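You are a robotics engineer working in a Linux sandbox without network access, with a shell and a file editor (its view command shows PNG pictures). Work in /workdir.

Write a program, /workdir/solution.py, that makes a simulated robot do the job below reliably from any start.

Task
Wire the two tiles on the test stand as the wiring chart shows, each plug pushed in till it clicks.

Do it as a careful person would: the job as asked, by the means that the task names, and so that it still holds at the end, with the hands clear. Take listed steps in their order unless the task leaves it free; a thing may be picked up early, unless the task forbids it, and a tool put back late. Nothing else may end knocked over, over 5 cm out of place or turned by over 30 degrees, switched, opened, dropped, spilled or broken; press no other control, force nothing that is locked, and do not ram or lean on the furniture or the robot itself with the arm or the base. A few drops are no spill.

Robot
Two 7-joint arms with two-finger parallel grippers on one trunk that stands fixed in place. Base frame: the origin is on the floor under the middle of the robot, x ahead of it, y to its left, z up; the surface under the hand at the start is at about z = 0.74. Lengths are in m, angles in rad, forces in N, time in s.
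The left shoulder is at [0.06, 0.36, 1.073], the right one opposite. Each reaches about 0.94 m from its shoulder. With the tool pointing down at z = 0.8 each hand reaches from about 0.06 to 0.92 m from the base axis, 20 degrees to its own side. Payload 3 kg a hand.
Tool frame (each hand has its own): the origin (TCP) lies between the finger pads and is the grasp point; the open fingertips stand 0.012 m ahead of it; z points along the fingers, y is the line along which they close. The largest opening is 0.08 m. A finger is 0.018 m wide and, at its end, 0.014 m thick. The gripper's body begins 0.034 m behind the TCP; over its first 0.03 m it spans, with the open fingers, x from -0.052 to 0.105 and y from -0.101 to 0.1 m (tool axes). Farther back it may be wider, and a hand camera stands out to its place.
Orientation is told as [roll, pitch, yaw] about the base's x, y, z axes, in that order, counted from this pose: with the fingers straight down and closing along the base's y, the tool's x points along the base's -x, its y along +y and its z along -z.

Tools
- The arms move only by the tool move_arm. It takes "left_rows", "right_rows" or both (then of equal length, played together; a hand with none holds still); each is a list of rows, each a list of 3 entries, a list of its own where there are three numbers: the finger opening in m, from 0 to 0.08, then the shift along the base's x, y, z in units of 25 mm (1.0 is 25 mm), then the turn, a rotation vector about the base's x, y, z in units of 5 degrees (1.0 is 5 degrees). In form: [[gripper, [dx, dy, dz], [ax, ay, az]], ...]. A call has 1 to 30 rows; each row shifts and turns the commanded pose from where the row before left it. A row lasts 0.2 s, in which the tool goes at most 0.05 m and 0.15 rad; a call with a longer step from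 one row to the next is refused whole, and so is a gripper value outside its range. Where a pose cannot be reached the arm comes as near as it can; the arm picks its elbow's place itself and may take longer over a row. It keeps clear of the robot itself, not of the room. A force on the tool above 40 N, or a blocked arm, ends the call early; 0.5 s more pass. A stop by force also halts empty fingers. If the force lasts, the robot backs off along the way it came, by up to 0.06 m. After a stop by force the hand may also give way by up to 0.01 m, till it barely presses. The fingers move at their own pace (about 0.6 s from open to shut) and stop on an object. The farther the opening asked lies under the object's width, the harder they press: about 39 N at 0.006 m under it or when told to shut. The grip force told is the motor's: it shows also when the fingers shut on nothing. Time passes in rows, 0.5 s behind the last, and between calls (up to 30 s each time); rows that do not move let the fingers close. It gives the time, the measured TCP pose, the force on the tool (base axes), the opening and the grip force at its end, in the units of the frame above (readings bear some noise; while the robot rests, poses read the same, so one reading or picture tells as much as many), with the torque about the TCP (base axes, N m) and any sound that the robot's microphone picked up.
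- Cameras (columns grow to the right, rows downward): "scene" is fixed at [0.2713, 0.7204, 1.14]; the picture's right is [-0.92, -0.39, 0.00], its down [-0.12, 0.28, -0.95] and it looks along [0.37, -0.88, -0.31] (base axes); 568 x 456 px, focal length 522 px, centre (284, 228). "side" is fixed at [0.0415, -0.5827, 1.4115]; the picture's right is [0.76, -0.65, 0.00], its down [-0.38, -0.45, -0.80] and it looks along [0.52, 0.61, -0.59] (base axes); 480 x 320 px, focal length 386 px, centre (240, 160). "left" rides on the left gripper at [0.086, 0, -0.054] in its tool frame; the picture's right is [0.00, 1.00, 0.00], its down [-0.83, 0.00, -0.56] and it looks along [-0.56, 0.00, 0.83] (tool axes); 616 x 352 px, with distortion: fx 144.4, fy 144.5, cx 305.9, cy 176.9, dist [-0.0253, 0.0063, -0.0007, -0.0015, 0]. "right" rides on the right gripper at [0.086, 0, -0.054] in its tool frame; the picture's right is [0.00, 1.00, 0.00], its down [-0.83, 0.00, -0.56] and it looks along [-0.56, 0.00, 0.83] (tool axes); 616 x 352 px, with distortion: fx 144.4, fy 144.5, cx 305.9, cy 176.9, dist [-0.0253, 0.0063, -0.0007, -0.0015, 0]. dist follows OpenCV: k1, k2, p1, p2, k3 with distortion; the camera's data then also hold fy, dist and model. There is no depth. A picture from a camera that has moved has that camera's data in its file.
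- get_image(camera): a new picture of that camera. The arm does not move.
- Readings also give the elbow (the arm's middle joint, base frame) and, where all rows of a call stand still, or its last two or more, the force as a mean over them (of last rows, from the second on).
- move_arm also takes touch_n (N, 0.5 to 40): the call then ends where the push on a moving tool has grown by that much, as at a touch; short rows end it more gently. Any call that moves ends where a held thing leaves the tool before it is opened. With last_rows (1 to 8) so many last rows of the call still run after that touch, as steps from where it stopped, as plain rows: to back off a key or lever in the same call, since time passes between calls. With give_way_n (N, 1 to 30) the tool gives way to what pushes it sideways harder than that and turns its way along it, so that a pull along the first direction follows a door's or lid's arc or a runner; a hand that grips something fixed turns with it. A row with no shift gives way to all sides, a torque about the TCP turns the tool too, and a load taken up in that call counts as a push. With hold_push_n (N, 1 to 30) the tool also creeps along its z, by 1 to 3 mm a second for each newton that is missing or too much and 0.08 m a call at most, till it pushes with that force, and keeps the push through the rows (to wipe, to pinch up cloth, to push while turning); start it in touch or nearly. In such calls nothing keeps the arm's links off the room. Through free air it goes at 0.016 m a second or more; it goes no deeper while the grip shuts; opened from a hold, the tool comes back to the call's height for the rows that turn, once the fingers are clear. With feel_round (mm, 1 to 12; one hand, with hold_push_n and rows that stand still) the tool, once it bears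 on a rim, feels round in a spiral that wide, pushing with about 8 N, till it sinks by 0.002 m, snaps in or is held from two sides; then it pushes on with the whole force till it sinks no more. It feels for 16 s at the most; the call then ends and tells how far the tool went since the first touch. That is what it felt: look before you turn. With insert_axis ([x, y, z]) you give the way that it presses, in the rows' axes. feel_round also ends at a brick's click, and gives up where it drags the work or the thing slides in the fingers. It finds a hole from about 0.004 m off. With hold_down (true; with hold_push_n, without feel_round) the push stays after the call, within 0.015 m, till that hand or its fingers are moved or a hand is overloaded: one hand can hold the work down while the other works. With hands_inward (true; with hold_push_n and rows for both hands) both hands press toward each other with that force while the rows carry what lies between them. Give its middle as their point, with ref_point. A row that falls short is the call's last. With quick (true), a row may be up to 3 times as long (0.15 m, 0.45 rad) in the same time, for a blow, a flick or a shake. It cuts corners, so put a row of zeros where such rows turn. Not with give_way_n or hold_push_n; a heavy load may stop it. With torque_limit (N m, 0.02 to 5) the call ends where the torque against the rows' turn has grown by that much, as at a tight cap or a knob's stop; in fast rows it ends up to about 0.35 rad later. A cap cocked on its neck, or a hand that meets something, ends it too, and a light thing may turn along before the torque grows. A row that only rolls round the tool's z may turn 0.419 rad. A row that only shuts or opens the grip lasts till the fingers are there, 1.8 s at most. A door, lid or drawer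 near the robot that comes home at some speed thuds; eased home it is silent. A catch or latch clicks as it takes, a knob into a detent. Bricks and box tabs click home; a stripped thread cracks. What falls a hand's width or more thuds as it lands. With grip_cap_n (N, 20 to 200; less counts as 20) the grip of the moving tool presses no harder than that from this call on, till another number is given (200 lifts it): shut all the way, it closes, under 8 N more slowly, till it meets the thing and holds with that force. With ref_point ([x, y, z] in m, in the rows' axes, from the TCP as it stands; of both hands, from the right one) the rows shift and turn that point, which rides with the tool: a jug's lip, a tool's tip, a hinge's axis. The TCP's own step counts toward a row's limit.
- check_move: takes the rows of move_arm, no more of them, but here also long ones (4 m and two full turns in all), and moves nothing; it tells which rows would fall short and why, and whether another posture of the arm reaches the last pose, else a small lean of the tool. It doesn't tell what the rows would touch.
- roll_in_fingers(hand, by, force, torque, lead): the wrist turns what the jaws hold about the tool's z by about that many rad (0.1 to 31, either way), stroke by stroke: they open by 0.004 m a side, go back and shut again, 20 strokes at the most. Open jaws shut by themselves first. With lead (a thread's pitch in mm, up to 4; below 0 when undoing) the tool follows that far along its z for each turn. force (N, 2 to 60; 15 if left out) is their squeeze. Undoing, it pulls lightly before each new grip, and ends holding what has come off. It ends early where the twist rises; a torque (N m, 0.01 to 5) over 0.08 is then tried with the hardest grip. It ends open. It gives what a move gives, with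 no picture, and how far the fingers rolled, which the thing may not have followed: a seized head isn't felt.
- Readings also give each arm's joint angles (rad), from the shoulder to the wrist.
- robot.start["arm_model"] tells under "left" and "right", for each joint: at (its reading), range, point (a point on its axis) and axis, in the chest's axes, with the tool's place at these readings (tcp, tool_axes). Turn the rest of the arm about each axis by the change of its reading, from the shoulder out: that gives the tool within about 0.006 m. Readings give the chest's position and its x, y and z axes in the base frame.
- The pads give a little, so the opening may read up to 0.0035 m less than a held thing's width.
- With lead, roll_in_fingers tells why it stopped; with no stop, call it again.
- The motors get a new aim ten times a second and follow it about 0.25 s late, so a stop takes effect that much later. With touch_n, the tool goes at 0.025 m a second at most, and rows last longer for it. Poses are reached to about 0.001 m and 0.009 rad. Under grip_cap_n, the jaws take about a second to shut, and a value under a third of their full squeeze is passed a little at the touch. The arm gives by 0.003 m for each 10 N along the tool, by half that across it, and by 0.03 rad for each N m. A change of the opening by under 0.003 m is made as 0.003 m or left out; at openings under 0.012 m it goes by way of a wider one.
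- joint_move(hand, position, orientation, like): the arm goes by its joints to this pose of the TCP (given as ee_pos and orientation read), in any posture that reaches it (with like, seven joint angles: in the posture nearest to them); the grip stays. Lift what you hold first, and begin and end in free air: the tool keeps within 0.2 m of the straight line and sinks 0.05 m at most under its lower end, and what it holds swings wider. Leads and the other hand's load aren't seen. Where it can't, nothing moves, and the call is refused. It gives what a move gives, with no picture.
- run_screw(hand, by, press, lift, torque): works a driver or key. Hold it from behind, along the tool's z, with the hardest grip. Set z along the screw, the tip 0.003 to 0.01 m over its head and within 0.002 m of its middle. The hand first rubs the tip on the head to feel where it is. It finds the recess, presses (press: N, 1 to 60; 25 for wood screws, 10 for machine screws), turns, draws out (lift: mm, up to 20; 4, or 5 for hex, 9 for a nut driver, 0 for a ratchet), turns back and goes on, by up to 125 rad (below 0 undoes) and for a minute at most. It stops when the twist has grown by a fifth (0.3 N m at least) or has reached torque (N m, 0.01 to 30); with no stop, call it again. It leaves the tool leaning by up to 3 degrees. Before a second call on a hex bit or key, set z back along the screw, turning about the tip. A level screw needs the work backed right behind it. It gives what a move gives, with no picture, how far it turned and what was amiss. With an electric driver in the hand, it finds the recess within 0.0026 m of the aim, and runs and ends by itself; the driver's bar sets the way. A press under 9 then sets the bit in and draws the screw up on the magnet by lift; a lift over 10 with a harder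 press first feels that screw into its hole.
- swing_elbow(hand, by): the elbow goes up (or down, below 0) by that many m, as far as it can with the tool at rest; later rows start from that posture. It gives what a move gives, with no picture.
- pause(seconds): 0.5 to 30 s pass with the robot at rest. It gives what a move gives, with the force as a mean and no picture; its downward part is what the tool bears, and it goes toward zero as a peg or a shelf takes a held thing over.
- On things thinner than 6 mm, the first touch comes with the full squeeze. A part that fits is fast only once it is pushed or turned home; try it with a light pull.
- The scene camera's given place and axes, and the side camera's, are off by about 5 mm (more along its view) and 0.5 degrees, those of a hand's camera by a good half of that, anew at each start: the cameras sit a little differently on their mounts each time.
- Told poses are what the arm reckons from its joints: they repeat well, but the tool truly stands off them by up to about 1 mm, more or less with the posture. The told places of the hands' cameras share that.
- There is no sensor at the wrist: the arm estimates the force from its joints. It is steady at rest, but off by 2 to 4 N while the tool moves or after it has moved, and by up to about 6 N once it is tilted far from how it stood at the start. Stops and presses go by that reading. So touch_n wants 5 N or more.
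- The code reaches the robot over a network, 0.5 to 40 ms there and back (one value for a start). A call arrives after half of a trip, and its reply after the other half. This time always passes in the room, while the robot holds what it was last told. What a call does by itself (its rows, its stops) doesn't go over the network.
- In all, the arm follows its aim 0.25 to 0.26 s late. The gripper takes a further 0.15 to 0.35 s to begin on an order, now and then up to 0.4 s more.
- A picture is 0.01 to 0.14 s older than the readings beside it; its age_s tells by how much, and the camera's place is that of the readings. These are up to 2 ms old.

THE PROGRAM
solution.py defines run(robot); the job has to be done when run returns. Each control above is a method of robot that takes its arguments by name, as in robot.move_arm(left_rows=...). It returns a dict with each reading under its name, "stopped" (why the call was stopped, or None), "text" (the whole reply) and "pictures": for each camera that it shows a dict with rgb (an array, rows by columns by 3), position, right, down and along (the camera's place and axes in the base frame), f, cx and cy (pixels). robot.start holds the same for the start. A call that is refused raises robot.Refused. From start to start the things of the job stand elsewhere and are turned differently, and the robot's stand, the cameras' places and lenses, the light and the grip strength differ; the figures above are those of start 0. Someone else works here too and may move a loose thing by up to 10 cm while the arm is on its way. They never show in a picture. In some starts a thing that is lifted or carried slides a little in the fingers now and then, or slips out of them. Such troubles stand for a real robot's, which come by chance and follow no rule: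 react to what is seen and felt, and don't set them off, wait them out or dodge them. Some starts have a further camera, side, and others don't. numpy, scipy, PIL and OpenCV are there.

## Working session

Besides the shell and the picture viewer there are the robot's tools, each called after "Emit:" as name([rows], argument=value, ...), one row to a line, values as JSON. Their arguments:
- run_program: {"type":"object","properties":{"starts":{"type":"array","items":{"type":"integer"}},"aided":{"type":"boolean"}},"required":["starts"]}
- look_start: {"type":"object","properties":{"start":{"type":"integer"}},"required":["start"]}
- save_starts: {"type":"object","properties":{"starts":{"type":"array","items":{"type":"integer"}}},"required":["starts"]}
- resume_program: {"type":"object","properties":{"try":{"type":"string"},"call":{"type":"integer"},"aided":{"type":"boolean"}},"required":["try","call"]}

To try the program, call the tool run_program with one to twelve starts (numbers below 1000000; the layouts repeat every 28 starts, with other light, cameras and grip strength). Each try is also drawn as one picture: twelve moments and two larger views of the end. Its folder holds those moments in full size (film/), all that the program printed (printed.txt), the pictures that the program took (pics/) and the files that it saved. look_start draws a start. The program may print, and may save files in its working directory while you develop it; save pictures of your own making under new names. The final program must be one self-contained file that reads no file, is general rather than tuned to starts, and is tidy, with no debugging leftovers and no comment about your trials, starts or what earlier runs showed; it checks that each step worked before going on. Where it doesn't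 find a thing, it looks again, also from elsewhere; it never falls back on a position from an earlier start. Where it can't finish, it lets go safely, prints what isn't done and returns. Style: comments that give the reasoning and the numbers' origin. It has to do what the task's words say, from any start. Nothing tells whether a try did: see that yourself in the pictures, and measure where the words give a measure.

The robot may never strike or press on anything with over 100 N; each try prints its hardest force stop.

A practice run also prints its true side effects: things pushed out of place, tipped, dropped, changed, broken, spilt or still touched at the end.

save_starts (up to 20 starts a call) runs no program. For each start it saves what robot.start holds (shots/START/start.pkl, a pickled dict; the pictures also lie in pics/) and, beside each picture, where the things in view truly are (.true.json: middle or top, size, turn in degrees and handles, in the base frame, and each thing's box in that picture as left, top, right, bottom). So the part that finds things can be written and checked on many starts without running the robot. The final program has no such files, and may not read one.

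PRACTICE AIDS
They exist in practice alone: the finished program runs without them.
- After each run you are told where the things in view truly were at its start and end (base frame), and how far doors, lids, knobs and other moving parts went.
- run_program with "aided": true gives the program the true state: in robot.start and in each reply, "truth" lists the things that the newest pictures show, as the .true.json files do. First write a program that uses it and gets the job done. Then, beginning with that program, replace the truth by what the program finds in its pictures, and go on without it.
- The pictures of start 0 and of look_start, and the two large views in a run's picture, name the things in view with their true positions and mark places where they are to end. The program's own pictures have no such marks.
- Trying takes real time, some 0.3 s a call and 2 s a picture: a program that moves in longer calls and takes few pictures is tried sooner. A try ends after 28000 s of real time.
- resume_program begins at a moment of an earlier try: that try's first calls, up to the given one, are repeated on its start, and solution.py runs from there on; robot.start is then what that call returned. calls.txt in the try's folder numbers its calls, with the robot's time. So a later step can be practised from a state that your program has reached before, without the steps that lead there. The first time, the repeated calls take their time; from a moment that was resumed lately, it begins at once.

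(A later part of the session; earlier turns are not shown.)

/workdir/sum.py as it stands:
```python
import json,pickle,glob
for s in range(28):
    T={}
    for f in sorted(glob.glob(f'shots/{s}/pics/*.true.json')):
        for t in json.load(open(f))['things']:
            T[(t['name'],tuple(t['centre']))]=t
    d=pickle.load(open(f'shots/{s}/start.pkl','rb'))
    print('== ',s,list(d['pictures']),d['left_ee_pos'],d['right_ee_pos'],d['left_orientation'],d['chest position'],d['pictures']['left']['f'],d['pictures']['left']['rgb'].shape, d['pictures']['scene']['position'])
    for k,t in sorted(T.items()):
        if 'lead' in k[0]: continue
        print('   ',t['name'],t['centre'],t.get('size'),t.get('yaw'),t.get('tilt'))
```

View /workdir/v/scene0.png

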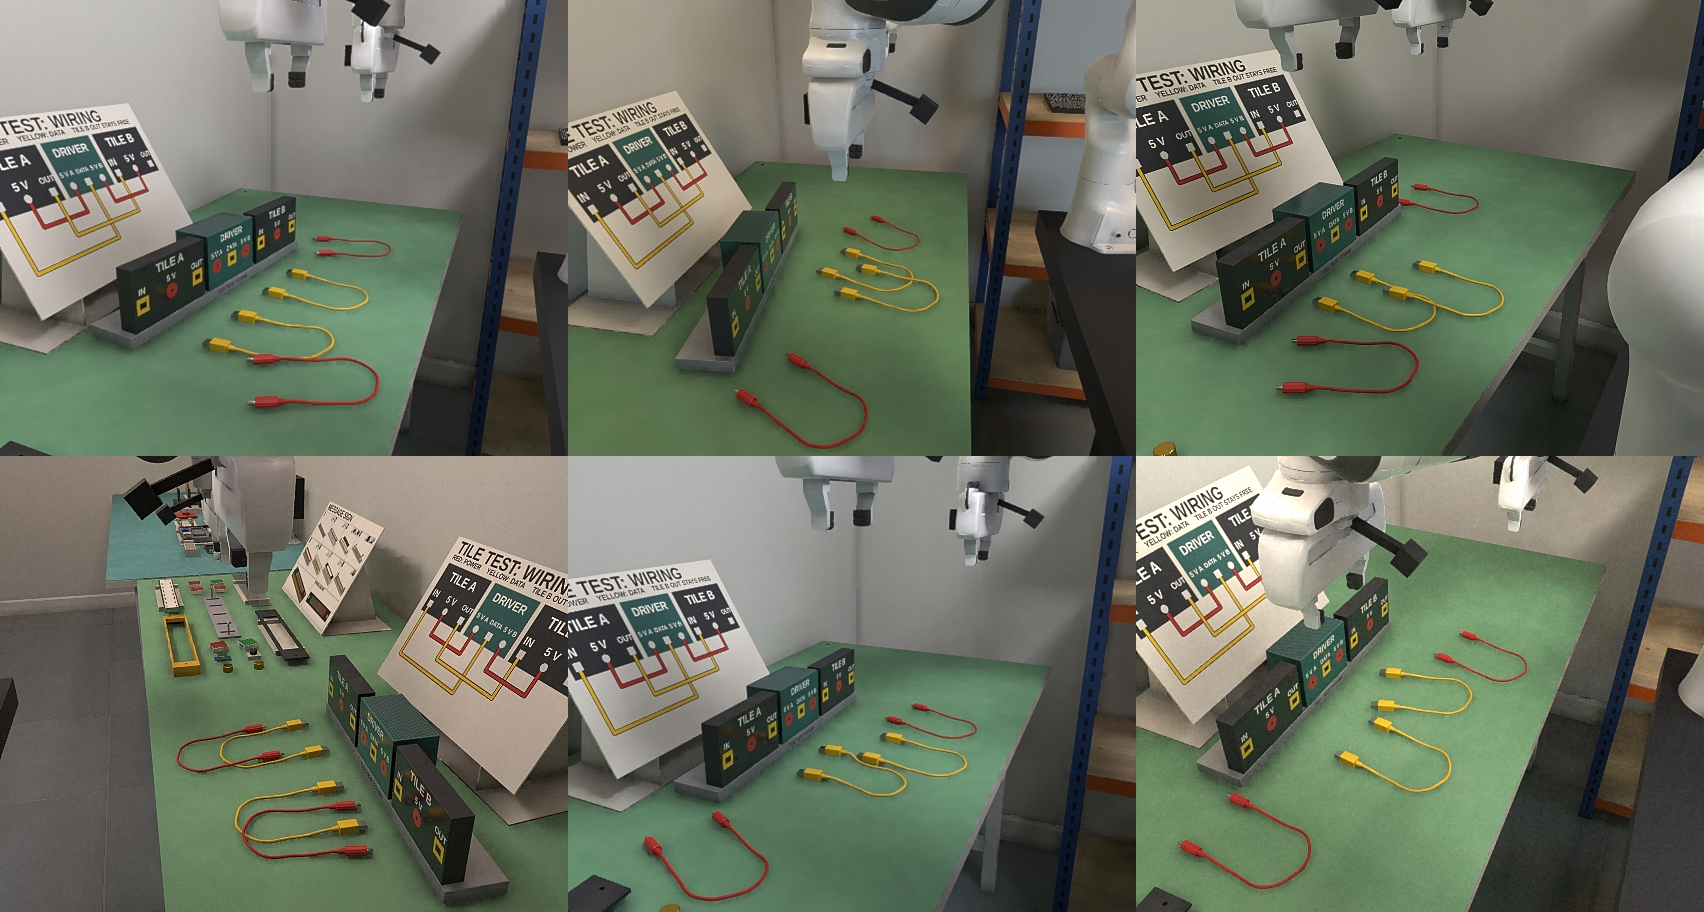

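View /workdir/v/scene6.png

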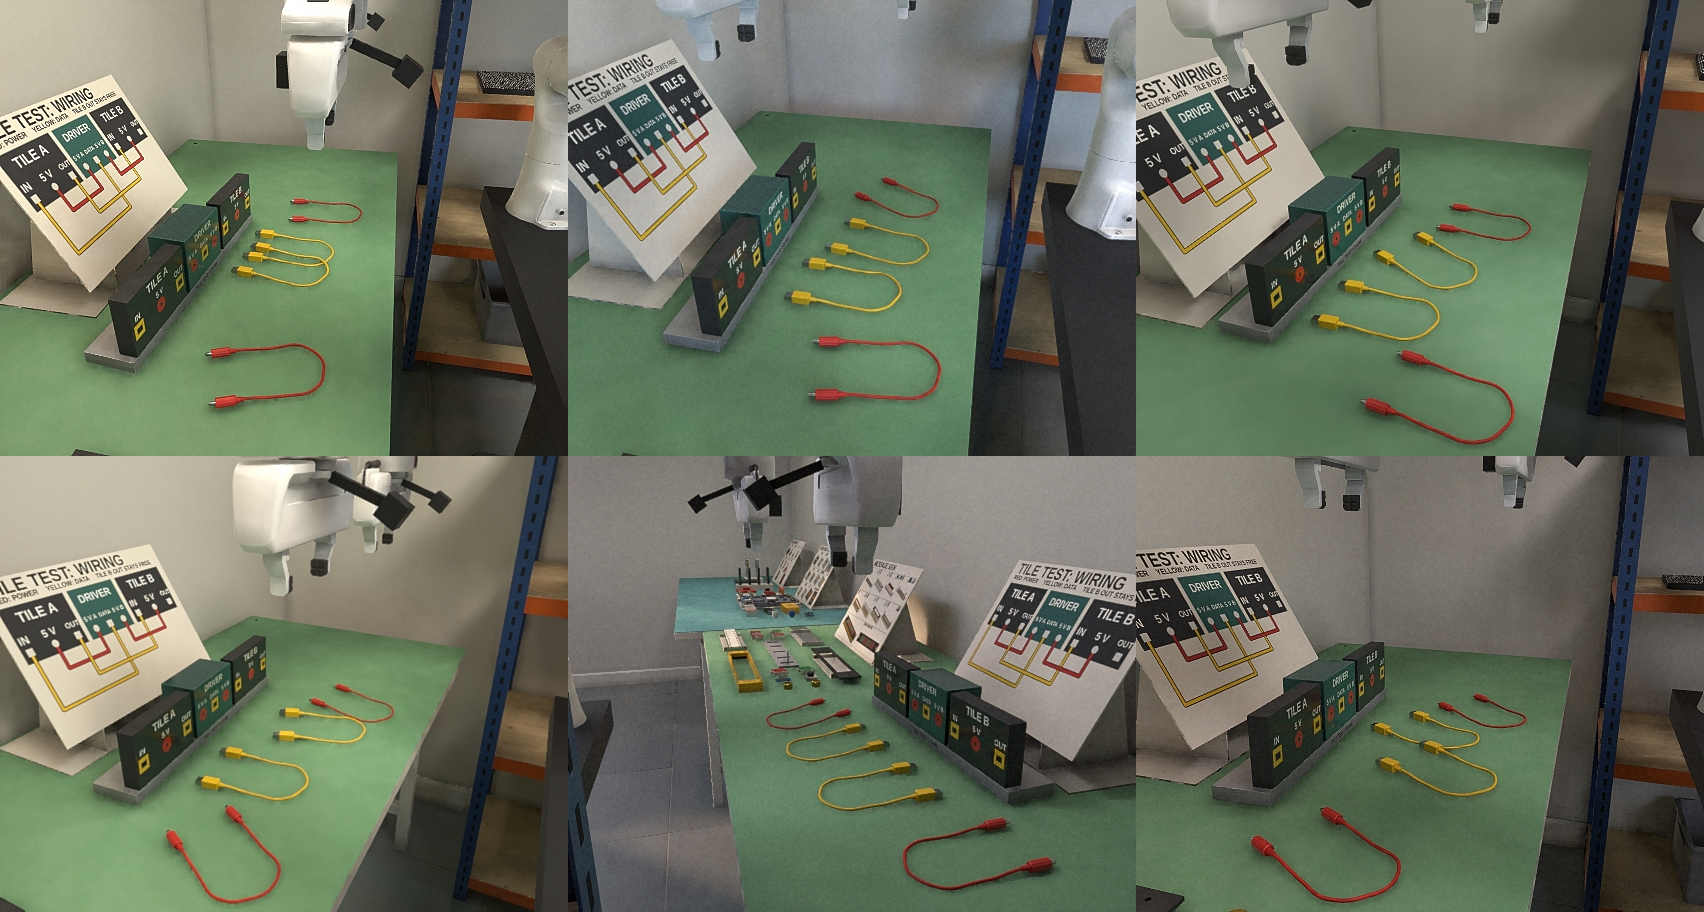

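View /workdir/v/scene12.png

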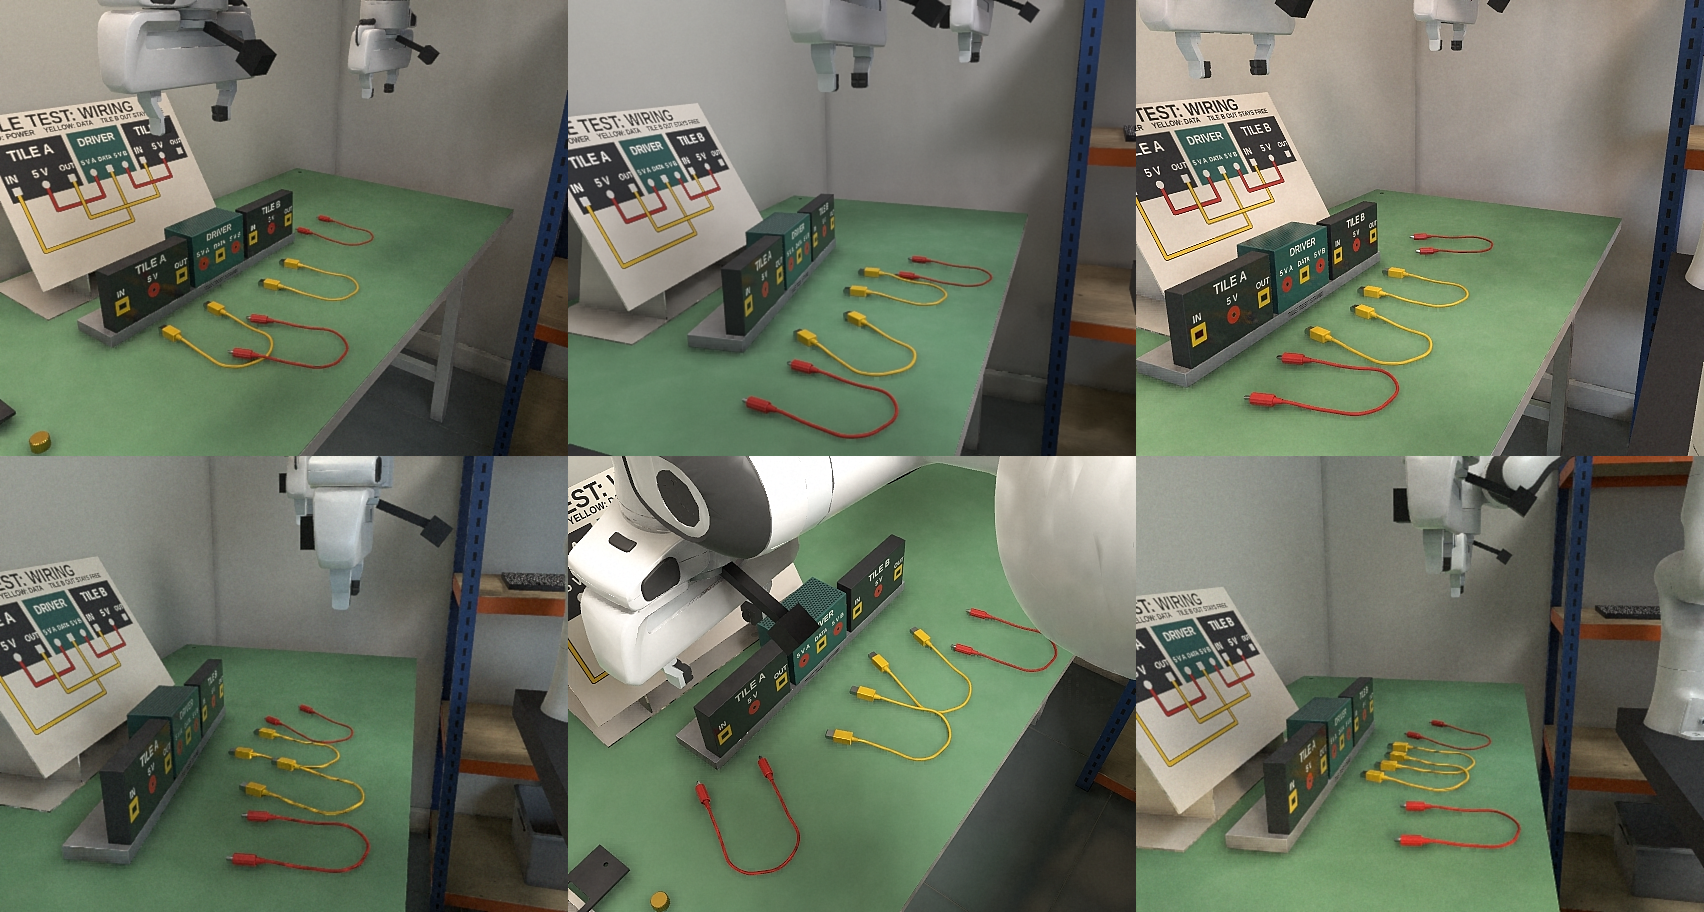

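View /workdir/v/scene18.png

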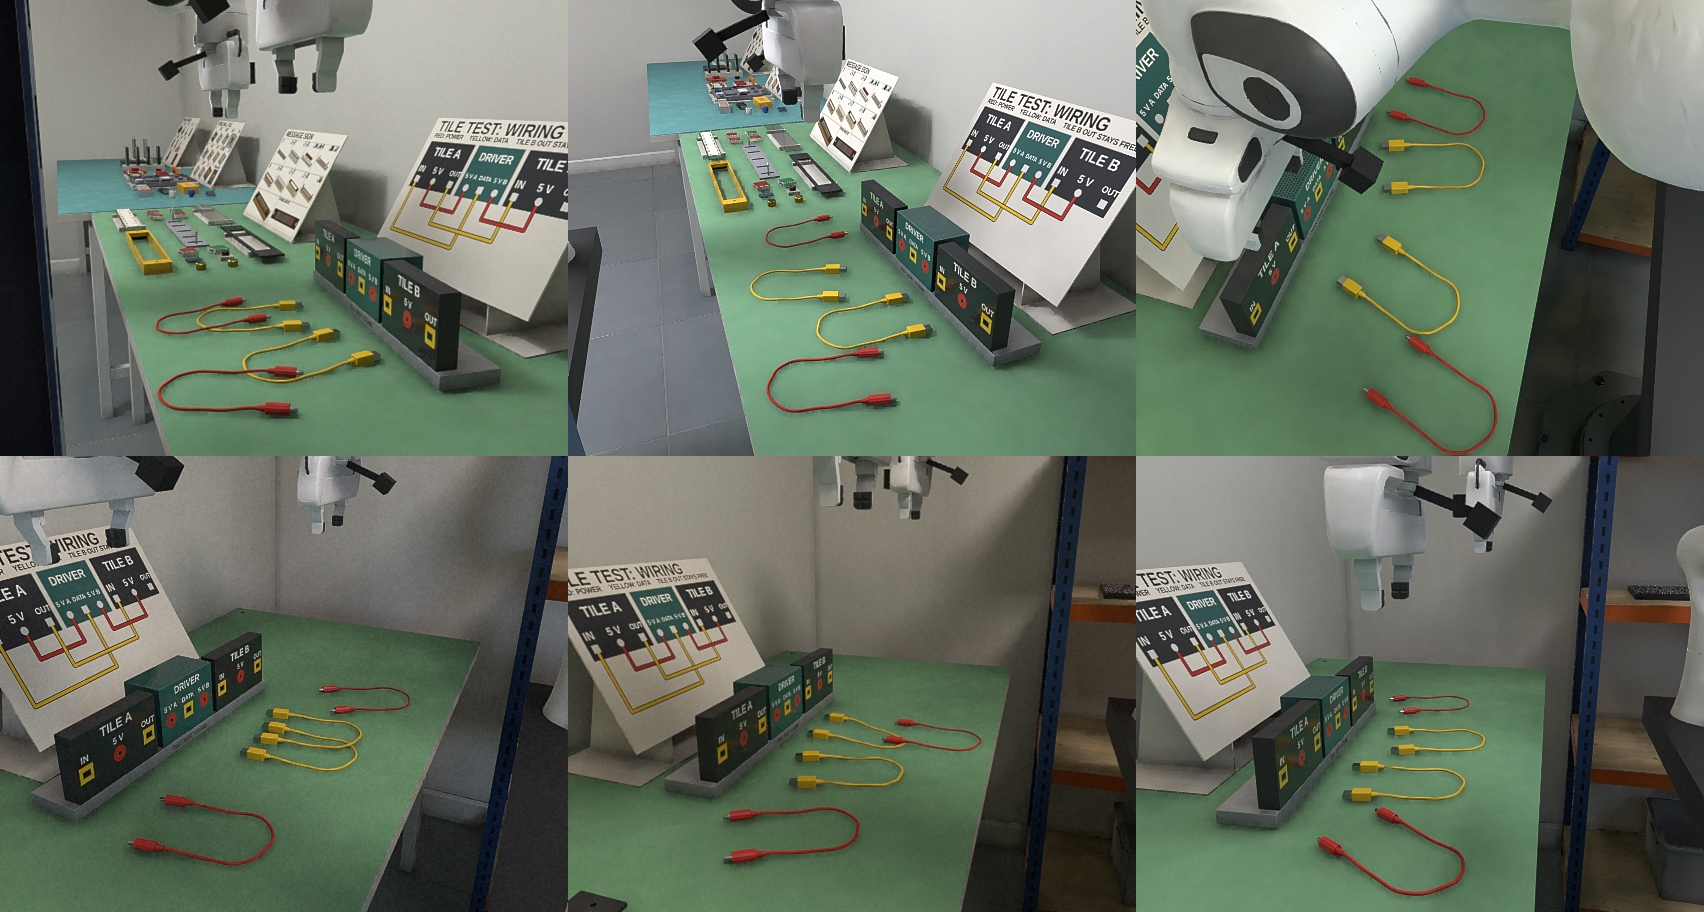

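View /workdir/v/scene24.png

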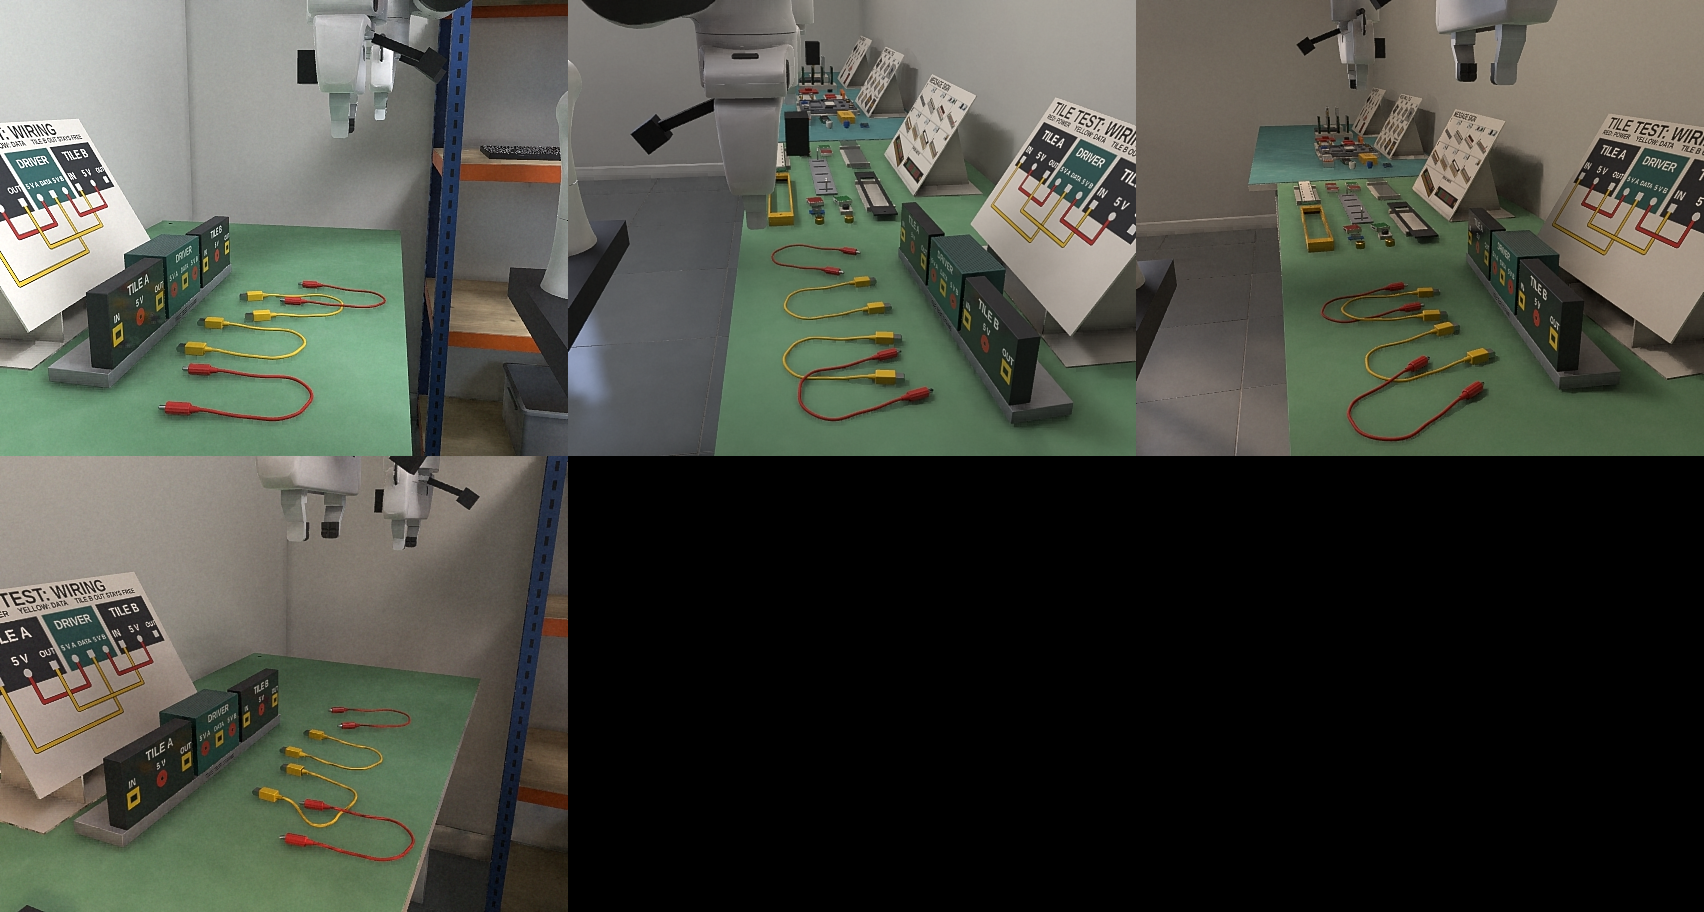

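```bash
cd /workdir; python3 - <<'E'
import cv2,numpy as np
a=cv2.imread('shots/14/pics/000_scene.png')[180:430,0:330]
b=cv2.imread('shots/19/pics/000_scene.png')[60:430,180:568]
a=cv2.resize(a,None,fx=3,fy=3,interpolation=cv2.INTER_CUBIC);b=cv2.resize(b,None,fx=750/370,fy=750/370,interpolation=cv2.INTER_CUBIC)
cv2.imwrite('v/z.png',np.hstack([a,b[:750]]))
E
python3 sum.py | grep -E "==|stand|chart"
```

```text
==  0 ['scene', 'right', 'left', 'side'] [0.4911, 0.1931, 1.1235] [0.4874, -0.2262, 1.0864] [0.0, 0.0, 0.0] [-0.0, -0.0001, 1.073] 144.4 (352, 616, 3) [0.2713 0.7204 1.14  ]
    tile test stand [0.731, -0.058, 0.801] [0.5, 0.085, 0.122] -97.0 0
==  1 ['scene', 'right', 'left', 'side'] [0.5191, 0.1489, 1.0423] [0.5254, -0.2285, 1.147] [0.0, 0.0, -0.002] [-0.0002, -0.0001, 1.0731] 144.4 (352, 616, 3) [0.3884 0.7472 1.2164]
    tile test stand [0.742, -0.008, 0.801] [0.5, 0.085, 0.122] -83.0 0
==  2 ['scene', 'right', 'left', 'side'] [0.5068, 0.2059, 1.1261] [0.5811, -0.188, 1.0864] [0.0, 0.0, 0.0] [-0.0001, -0.0, 1.0731] 144.4 (352, 616, 3) [0.0772 0.7401 1.2336]
    tile test stand [0.68, 0.042, 0.801] [0.5, 0.085, 0.122] -85.0 0
    wiring chart [0.87, 0.039, 0.898] [0.42, 0.193, 0.315] -91.0 0
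==  3 ['scene', 'right', 'left', 'side'] [0.5979, 0.2691, 1.0438] [0.5532, -0.2174, 1.1423] [0.0, 0.0, 0.0] [-0.0001, 0.0, 1.073] 144.4 (352, 616, 3) [ 0.4571 -0.7705  1.2866]
==  4 ['scene', 'right', 'left', 'side'] [0.5707, 0.2355, 1.1522] [0.5423, -0.2615, 1.071] [0.0, -0.002, 0.002] [-0.0, 0.0, 1.0729] 144.4 (352, 616, 3) [0.2989 0.7733 1.1675]
==  5 ['scene', 'right', 'left', 'side'] [0.5565, 0.1186, 1.0846] [0.4531, -0.3164, 1.0428] [0.0, 0.0, 0.0] [0.0, -0.0001, 1.0728] 144.4 (352, 616, 3) [0.2371 0.6227 1.4228]
    tile test stand [0.756, -0.078, 0.801] [0.5, 0.085, 0.122] -91.0 0
==  6 ['scene', 'right', 'left', 'side'] [0.5065, 0.2189, 1.0951] [0.563, -0.2339, 1.1015] [0.0, 0.0, 0.0] [-0.0001, -0.0001, 1.073] 144.4 (352, 616, 3) [0.4317 0.7886 1.269 ]
    tile test stand [0.777, 0.069, 0.801] [0.5, 0.085, 0.122] -95.0 0
==  7 ['scene', 'right', 'left', 'side'] [0.5976, 0.1136, 1.1491] [0.4749, -0.3609, 1.1181] [0.0, 0.002, 0.0] [0.0001, 0.0, 1.0729] 144.4 (352, 616, 3) [0.318  0.6571 1.2684]
    tile test stand [0.681, -0.067, 0.801] [0.5, 0.085, 0.122] -89.0 0
    wiring chart [0.866, -0.089, 0.898] [0.42, 0.193, 0.315] -88.0 0
==  8 ['scene', 'right', 'left', 'side'] [0.6165, 0.2415, 1.1424] [0.5219, -0.2577, 1.1189] [0.002, 0.0, -0.002] [0.0, 0.0002, 1.0733] 144.4 (352, 616, 3) [0.3167 0.7057 1.2467]
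    tile test stand [0.75, -0.071, 0.801] [0.5, 0.085, 0.122] -91.0 0
==  9 ['scene', 'right', 'left', 'side'] [0.4634, 0.2227, 1.1283] [0.4968, -0.1597, 1.1047] [0.0, -0.002, -0.002] [0.0, 0.0, 1.0731] 144.4 (352, 616, 3) [0.2382 0.7023 1.2412]
    tile test stand [0.794, -0.005, 0.801] [0.5, 0.085, 0.122] -85.0 0
==  10 ['scene', 'right', 'left', 'side'] [0.4756, 0.218, 1.0981] [0.5275, -0.2393, 1.0993] [-0.002, 0.002, 0.001] [0.0001, 0.0001, 1.0731] 144.4 (352, 616, 3) [ 0.3631 -0.8255  1.1382]
==  11 ['scene', 'right', 'left', 'side'] [0.6361, 0.2416, 1.1235] [0.4934, -0.147, 1.1352] [-0.003, -0.002, 0.007] [0.0, 0.0, 1.0731] 144.4 (352, 616, 3) [0.3581 0.8302 1.1003]
    tile test stand [0.786, 0.014, 0.801] [0.5, 0.085, 0.122] -87.0 0
==  12 ['scene', 'right', 'left', 'side'] [0.6133, 0.2652, 1.1032] [0.6385, -0.2616, 1.0807] [0.0, 0.0, 0.0] [-0.0002, -0.0001, 1.0729] 144.4 (352, 616, 3) [0.1936 0.6702 1.209 ]
    tile test stand [0.829, 0.049, 0.801] [0.5, 0.085, 0.122] -89.0 0
==  13 ['scene', 'right', 'left', 'side'] [0.5431, 0.1271, 1.1127] [0.4796, -0.3028, 1.1416] [0.0, 0.0, 0.0] [0.0001, 0.0, 1.0731] 144.4 (352, 616, 3) [0.3088 0.7181 1.1267]
==  14 ['scene', 'right', 'left', 'side'] [0.6229, 0.2381, 1.1207] [0.5637, -0.2365, 1.1493] [0.0, 0.0, 0.0] [-0.0001, 0.0001, 1.0729] 144.4 (352, 616, 3) [0.1423 0.7627 1.1372]
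    tile test stand [0.71, 0.069, 0.801] [0.5, 0.085, 0.122] -89.0 0
    wiring chart [0.879, 0.02, 0.898] [0.42, 0.193, 0.315] -90.0 0
==  15 ['scene', 'right', 'left', 'side'] [0.4803, 0.1823, 1.0612] [0.6249, -0.2915, 1.1291] [0.0, -0.001, -0.002] [0.0001, 0.0, 1.0732] 144.4 (352, 616, 3) [0.4016 0.7939 1.1536]
    tile test stand [0.785, 0.067, 0.801] [0.5, 0.085, 0.122] -84.0 0
==  16 ['scene', 'right', 'left', 'side'] [0.6418, 0.2764, 1.1318] [0.5784, -0.2242, 1.0814] [0.0, 0.0, 0.0] [-0.0001, -0.0001, 1.073] 144.4 (352, 616, 3) [0.3194 0.526  1.5292]
    tile test stand [0.81, -0.018, 0.801] [0.5, 0.085, 0.122] -90.0 0
==  17 ['scene', 'right', 'left', 'side'] [0.5389, 0.2009, 1.1066] [0.5555, -0.2553, 1.048] [0.004, -0.002, 0.0] [0.0001, 0.0001, 1.073] 144.4 (352, 616, 3) [0.4709 0.8069 1.1083]
    tile test stand [0.771, 0.016, 0.801] [0.5, 0.085, 0.122] -89.0 0
==  18 ['scene', 'right', 'left', 'side'] [0.577, 0.2272, 1.0714] [0.5332, -0.2435, 1.1054] [0.0, 0.0, 0.0] [0.0001, -0.0001, 1.0729] 144.4 (352, 616, 3) [ 0.3065 -0.7974  1.0817]
    tile test stand [0.781, 0.013, 0.801] [0.5, 0.085, 0.122] -95.0 0
==  19 ['scene', 'right', 'left', 'side'] [0.6217, 0.3058, 1.0439] [0.4993, -0.139, 1.1259] [0.0, 0.0, -0.002] [-0.0001, 0.0001, 1.073] 144.4 (352, 616, 3) [ 0.3474 -0.7087  1.2495]
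==  20 ['scene', 'right', 'left', 'side'] [0.6216, 0.1999, 1.1033] [0.4805, -0.297, 1.0589] [0.0, 0.0, 0.0] [0.0, -0.0001, 1.073] 144.4 (352, 616, 3) [0.3905 0.5144 1.5588]
    tile test stand [0.745, -0.033, 0.801] [0.5, 0.085, 0.122] -92.0 0
    wiring chart [0.916, -0.029, 0.898] [0.42, 0.193, 0.315] -91.0 0
==  21 ['scene', 'right', 'left', 'side'] [0.5674, 0.316, 1.1216] [0.5229, -0.215, 1.0787] [0.0, 0.0, -0.002] [-0.0001, -0.0001, 1.073] 144.4 (352, 616, 3) [0.174  0.7341 1.2155]
    tile test stand [0.704, 0.029, 0.801] [0.5, 0.085, 0.122] -93.0 0
==  22 ['scene', 'right', 'left', 'side'] [0.5246, 0.2961, 1.1456] [0.5916, -0.2757, 1.1453] [0.0, 0.0, -0.002] [-0.0002, -0.0001, 1.073] 144.4 (352, 616, 3) [0.3439 0.8221 1.1157]
==  23 ['scene', 'right', 'left', 'side'] [0.5492, 0.2758, 1.0484] [0.5058, -0.1437, 1.088] [0.0, -0.002, 0.002] [-0.0001, 0.0001, 1.0731] 144.4 (352, 616, 3) [0.3931 0.7836 1.101 ]
==  24 ['scene', 'right', 'left', 'side'] [0.4791, 0.082, 1.0632] [0.4458, -0.3087, 1.0702] [0.001, 0.0, 0.002] [-0.0001, 0.0, 1.073] 144.4 (352, 616, 3) [0.4307 0.7375 1.0875]
    tile test stand [0.789, -0.097, 0.801] [0.5, 0.085, 0.122] -91.0 0
==  25 ['scene', 'right', 'left', 'side'] [0.5542, 0.1648, 1.0863] [0.5087, -0.2685, 1.0524] [0.0, 0.0, 0.0] [0.0, 0.0001, 1.073] 144.4 (352, 616, 3) [ 0.5299 -0.7943  1.2354]
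    tile test stand [0.827, -0.029, 0.801] [0.5, 0.085, 0.122] -86.0 0
==  26 ['scene', 'right', 'left', 'side'] [0.5555, 0.3367, 1.1137] [0.5873, -0.2483, 1.1434] [0.0, 0.002, -0.001] [0.0001, -0.0001, 1.0731] 144.4 (352, 616, 3) [ 0.3978 -0.7514  1.1517]
==  27 ['scene', 'right', 'left', 'side'] [0.5162, 0.2465, 1.1487] [0.501, -0.134, 1.1234] [0.0, 0.0, 0.0] [0.0001, 0.0, 1.0732] 144.4 (352, 616, 3) [0.309  0.7884 1.1627]
```

View /workdir/v/z.png

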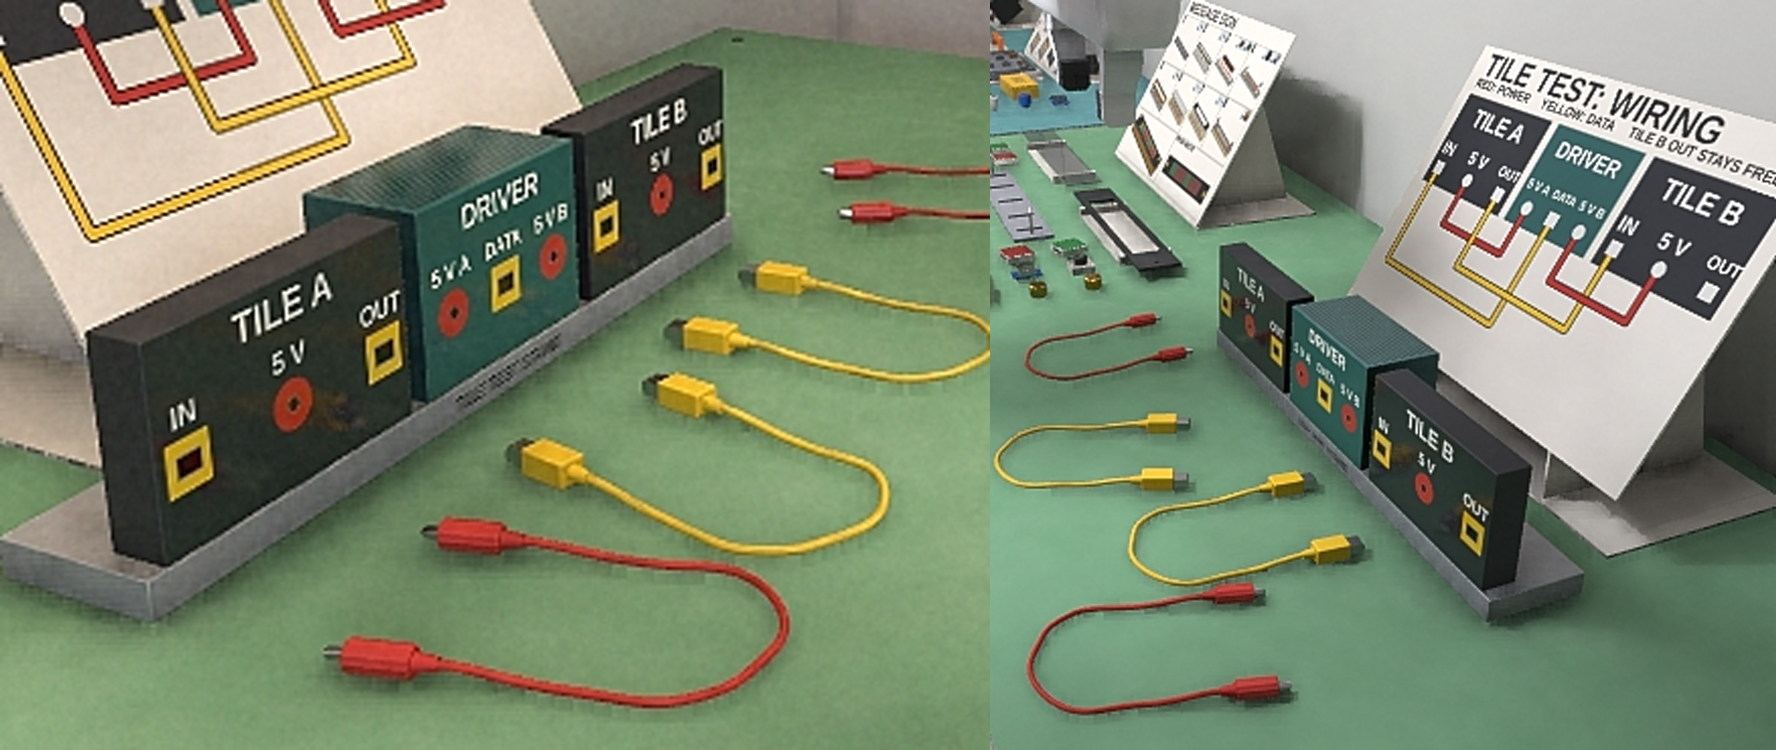

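```bash
cd /workdir; cat > base.py <<'E'
import numpy as np, cv2, pickle, os, time
from scipy.spatial.transform import Rotation as Rot
R0=np.diag([-1.,1,-1])
def rpy(o): return Rot.from_euler('xyz',o).as_matrix()@R0
def ori(yaw,tilt,flip=False):
    R=Rot.from_euler('xyz',[0,-np.radians(tilt),np.radians(yaw)]).as_matrix()@R0
    return R@np.diag([-1.,-1,1]) if flip else R
class B:
    def __init__(s,robot):
        s.r=robot; s.last=robot.start; s.g={h:0.08 for h in('left','right')}; s.log=[]
    def pose(s,h): return np.array(s.last[h+'_ee_pos']),rpy(s.last[h+'_orientation'])
    def note(s,tag,r):
        s.last=r if 'left_ee_pos' in r else s.last
        s.log.append((tag,r)); return r
    def show(s,tag,h):
        r=s.last
        print(tag,r['time_s'],r[h+'_ee_pos'],r[h+'_orientation'],'F',r[h+'_force'],'T',r[h+'_torque'],'w',r[h+'_width'],r[h+'_gripper_force'],r['stopped'],r.get('sound'),list(r.get('pictures',{})))
    def go(s,h,p,R=None,g=None,step=0.04,tag='go',**kw):
        p0,Ra=s.pose(h)
        if R is None:R=Ra
        if g is not None:s.g[h]=g
        d=np.array(p)-p0; w=Rot.from_matrix(R@Ra.T).as_rotvec()
        n=int(max(1,np.ceil(np.linalg.norm(d)/step),np.ceil(np.linalg.norm(w)/0.13)))
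        rows=[[s.g[h],(d/n/0.025).tolist(),(np.degrees(w)/n/5).tolist()]]*n
        for i in range(0,n,30):
            r=s.note(tag,s.r.move_arm(**{h+'_rows':rows[i:i+30]},**kw))
        s.show(tag,h); return r
    def pic(s,c,tag='pic'):
        r=s.r.get_image(camera=c); s.note(tag,r); return r
    def save(s): pickle.dump(s.log,open('log.pkl','wb'))
E
cat base.py > solution.py; cat >> solution.py <<'E'
def run(robot):
    b=B(robot)
    print(robot.start.get('truth'))
    r=b.go('left',[0.5,0.35,1.0],ori(0,0)); print(r['text']); print(r.keys())
    r=b.go('right',[0.6,-0.06,0.95],ori(-7,0))
    r=b.pic('right'); print(r['text'], r.keys())
    b.go('right',[0.62,-0.045,0.83],ori(-7,20))
    b.go('right',[0.65,-0.049,0.81],ori(-7,20))
    b.pic('left'); b.pic('side'); b.pic('scene')
    b.go('right',[0.66,0.06,0.81],ori(-7,20))
    b.go('right',[0.635,-0.16,0.81],ori(-7,20))
    b.go('right',[0.604,-0.056,0.80],ori(-4,15))
    b.go('right',[0.604,-0.056,0.77],ori(-4,15))
    b.pic('left'); b.pic('side'); b.pic('scene')
    b.go('right',[0.585,-0.282,0.80],ori(22,15))
    b.go('right',[0.585,-0.282,0.77],ori(22,15))
    b.go('right',[0.55,-0.1,0.9],ori(0,0))
    b.go('left',[0.5,0.22,0.9],ori(-90,20))
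    b.pic('left'); b.pic('right')
    b.save()
E
```

```text
(no output)
```

Emit:
run_program(starts=[0], aided=true)

```text
start 0: the program ran to its end; ended at 22 s after 21 calls; force stops 0; side effects: none; picture: runs/003_start0/film.png
truly, at the start (base frame, m): power lead middle [0.429, 0.149, 0.743]; power plug middle [0.491, 0.235, 0.747], turned -63.0 degrees; power plug middle [0.535, 0.149, 0.747], turned -63.0 degrees; data lead middle [0.515, 0.081, 0.743]; data plug middle [0.609, 0.141, 0.747], turned -88.0 degrees; data plug middle [0.612, 0.045, 0.747], turned -88.0 degrees; data lead middle [0.504, -0.097, 0.743]; data plug middle [0.604, -0.056, 0.747], turned -94.0 degrees; data plug middle [0.597, -0.152, 0.747], turned -94.0 degrees; power lead middle [0.516, -0.362, 0.743]; power plug middle [0.585, -0.282, 0.747], turned -68.0 degrees; power plug middle [0.621, -0.371, 0.747], turned -68.0 degrees; tile test stand middle [0.731, -0.058, 0.801], turned -97.0 degrees; thumb nut middle [0.52, 0.418, 0.747], turned -90.0 degrees; thumb nut middle [0.59, 0.418, 0.747], turned -90.0 degrees
truly, at the end (base frame, m): power lead middle [0.429, 0.149, 0.743]; power plug middle [0.491, 0.235, 0.747], turned -63.0 degrees; power plug middle [0.535, 0.149, 0.747], turned -63.0 degrees; data lead middle [0.515, 0.081, 0.743]; data plug middle [0.609, 0.141, 0.747], turned -88.0 degrees; data plug middle [0.612, 0.045, 0.747], turned -88.0 degrees; data lead middle [0.504, -0.097, 0.743]; data plug middle [0.604, -0.056, 0.747], turned -94.0 degrees; data plug middle [0.597, -0.152, 0.747], turned -94.0 degrees; power lead middle [0.516, -0.362, 0.743]; power plug middle [0.585, -0.282, 0.747], turned -68.0 degrees; power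 plug middle [0.621, -0.371, 0.747], turned -68.0 degrees; tile test stand middle [0.731, -0.058, 0.801], turned -97.0 degrees; thumb nut middle [0.59, 0.418, 0.747], turned -90.0 degrees; wiring chart middle [0.925, 0.041, 0.898], turned -89.0 degrees; sign surround middle [0.43, 0.585, 0.752], turned -90.0 degrees
e: [0.01, 0.01, 0.08]
left_width: 0.0801
left_gripper_force: 0.2
left_joint angles: [0.068, -0.225, -0.047, 2.519, -0.01, 0.848, 0.026]
left_elbow: [0.0699, 0.3631, 1.3991]
right_ee_pos: [0.4873, -0.2261, 1.0863]
right_orientation: [0.001, 0.0, -0.002]
right_force: [-0.2, 0.0, 0.3]
right_torque: [0.04, 0.05, 0.04]
right_width: 0.0801
right_gripper_force: 0.0
right_joint angles: [0.141, -0.316, 0.152, 2.367, 0.054, 1.087, 0.262]
right_elbow: [0.038, -0.3511, 1.3991]
left joints allow a turn about the tool's z of: [3.84, -2.094]
chest position: [-0.0001, -0.0002, 1.073]
chest axes: [[1.0, 0.0, 0.0], [0.0, 1.0, 0.0001], [0.0, -0.0001, 1.0]]
dict_keys(['stopped', 'text', 'time_s', 'left_ee_pos', 'left_orientation', 'left_force', 'left_torque', 'left_width', 'left_gripper_force', 'left_joint angles', 'left_elbow', 'right_ee_pos', 'right_orientation', 'right_force', 'right_torque', 'right_width', 'right_gripper_force', 'right_joint angles', 'right_elbow', "left joints allow a turn about the tool's z of", 'chest position', 'chest axes', 'truth', 'pictures'])
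go 3.5 [0.5997, -0.0602, 0.9496] [-0.003, -0.002, -0.119] F [-3.0, -0.3, -0.1] T [0.03, -0.24, 0.07] w 0.0801 0.1 None None []
taken dict_keys(['stopped', 'text', 'taken', 'truth', 'pictures'])
go 4.8 [0.6206, -0.0448, 0.8308] [0.004, -0.349, -0.127] F [-0.8, 0.1, 1.0] T [-0.05, -0.07, 0.01] w 0.0801 0.1 None None []
go 5.6 [0.6501, -0.0498, 0.8094] [0.0, -0.345, -0.119] F [-0.7, -0.3, 0.9] T [-0.05, 0.13, -0.08] w 0.0801 0.1 None None []
go 7.7 [0.6601, 0.0602, 0.8103] [0.0, -0.351, -0.127] F [-0.6, -0.1, 1.5] T [-0.04, -0.01, 0.01] w 0.0801 0.1 None None []
go 10.1 [0.6347, -0.1583, 0.8096] [0.0, -0.351, -0.119] F [-1.6, -0.7, 1.4] T [0.06, 0.01, 0.12] w 0.0801 0.0 None None []
go 12.0 [0.605, -0.0572, 0.8011] [-0.005, -0.26, -0.068] F [-0.3, -0.1, 0.4] T [0.05, 0.12, -0.11] w 0.0801 0.1 None None []
go 13.5 [0.6036, -0.0556, 0.7696] [0.007, -0.265, -0.072] F [-0.8, -0.6, 0.5] T [0.03, 0.03, 0.08] w 0.0801 0.1 None None []
go 16.1 [0.5841, -0.2822, 0.7997] [-0.001, -0.26, 0.386] F [0.0, 0.1, 1.2] T [-0.04, 0.05, -0.04] w 0.0801 0.2 None None []
go 17.6 [0.5855, -0.2815, 0.7701] [-0.001, -0.26, 0.386] F [-1.0, 1.2, 1.8] T [-0.15, 0.03, -0.02] w 0.0801 0.0 None None []
go 19.3 [0.55, -0.1006, 0.901] [-0.003, 0.0, -0.002] F [-0.8, -0.2, -0.1] T [-0.02, 0.0, -0.01] w 0.0801 0.1 None None []
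go 22.4 [0.5001, 0.2197, 0.9005] [0.0, -0.347, -1.573] F [1.5, -1.7, -0.2] T [0.12, 0.04, 0.13] w 0.0801 0.0 None None []
```

```bash
cd /workdir; ls -R runs/003_start0 | head -50; cat runs/003_start0/calls.txt | cut -c1-200 | head; cat base.py > solution.py; cat >> solution.py <<'E'
def run(robot):
    b=B(robot)
    r=b.go('left',[0.5,0.35,1.0],ori(0,0))
    r=b.go('right',[0.6,-0.06,0.95],ori(-7,0)); b.pic('right')
    b.go('right',[0.62,-0.045,0.83],ori(-7,20)); b.pic('right')
    b.go('right',[0.65,-0.049,0.81],ori(-7,20)); b.pic('right')
    b.pic('side'); b.pic('scene')
    b.go('right',[0.66,0.06,0.81],ori(-7,20)); b.pic('right')
    b.go('right',[0.635,-0.16,0.81],ori(-7,20)); b.pic('right')
    b.go('right',[0.604,-0.056,0.80],ori(-4,15)); b.pic('right')
    b.go('right',[0.604,-0.056,0.77],ori(-4,15)); b.pic('right')
    b.go('right',[0.585,-0.282,0.80],ori(22,15)); b.pic('right')
    b.go('right',[0.585,-0.282,0.77],ori(22,15)); b.pic('right')
    b.go('right',[0.55,-0.1,0.9],ori(0,0))
    b.go('left',[0.55,0.12,0.9],ori(-90,20))
    b.pic('left'); b.pic('right'); b.pic('scene')
    b.go('left',[0.55,0.14,0.93],ori(-90,45)); b.pic('left')
    b.go('right',[0.55,-0.1,0.9],ori(0,0),g=0.014); b.pic('left'); b.pic('right'); b.pic('scene')
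    b.save()
E
```

```text
runs/003_start0:
calls.txt
film
film.png
log.pkl
pics
printed.txt
solution.py

runs/003_start0/film:
00_0s.png
01_6s.png
02_6s.png
03_6s.png
04_6s.png
05_12s.png
06_12s.png
07_14s.png
08_14s.png
09_19s.png
10_19s.png
11_22s.png

runs/003_start0/pics:
000_left.json
000_left.png
000_right.json
000_right.png
000_scene.json
000_scene.png
000_side.json
000_side.png
003_right.json
003_right.png
007_left.json
007_left.png
008_side.json
008_side.png
009_scene.json
009_scene.png
015_left.json
015_left.png
016_side.json
016_side.png
017_scene.json
017_scene.png
023_left.json
023_left.png
024_right.json
024_right.png
1 1.6 s move_arm
2 3.5 s move_arm
3 3.5 s get_image
4 4.8 s move_arm
5 5.6 s move_arm
6 5.7 s get_image
7 5.7 s get_image
8 5.7 s get_image
9 7.7 s move_arm
10 10.1 s move_arm
```

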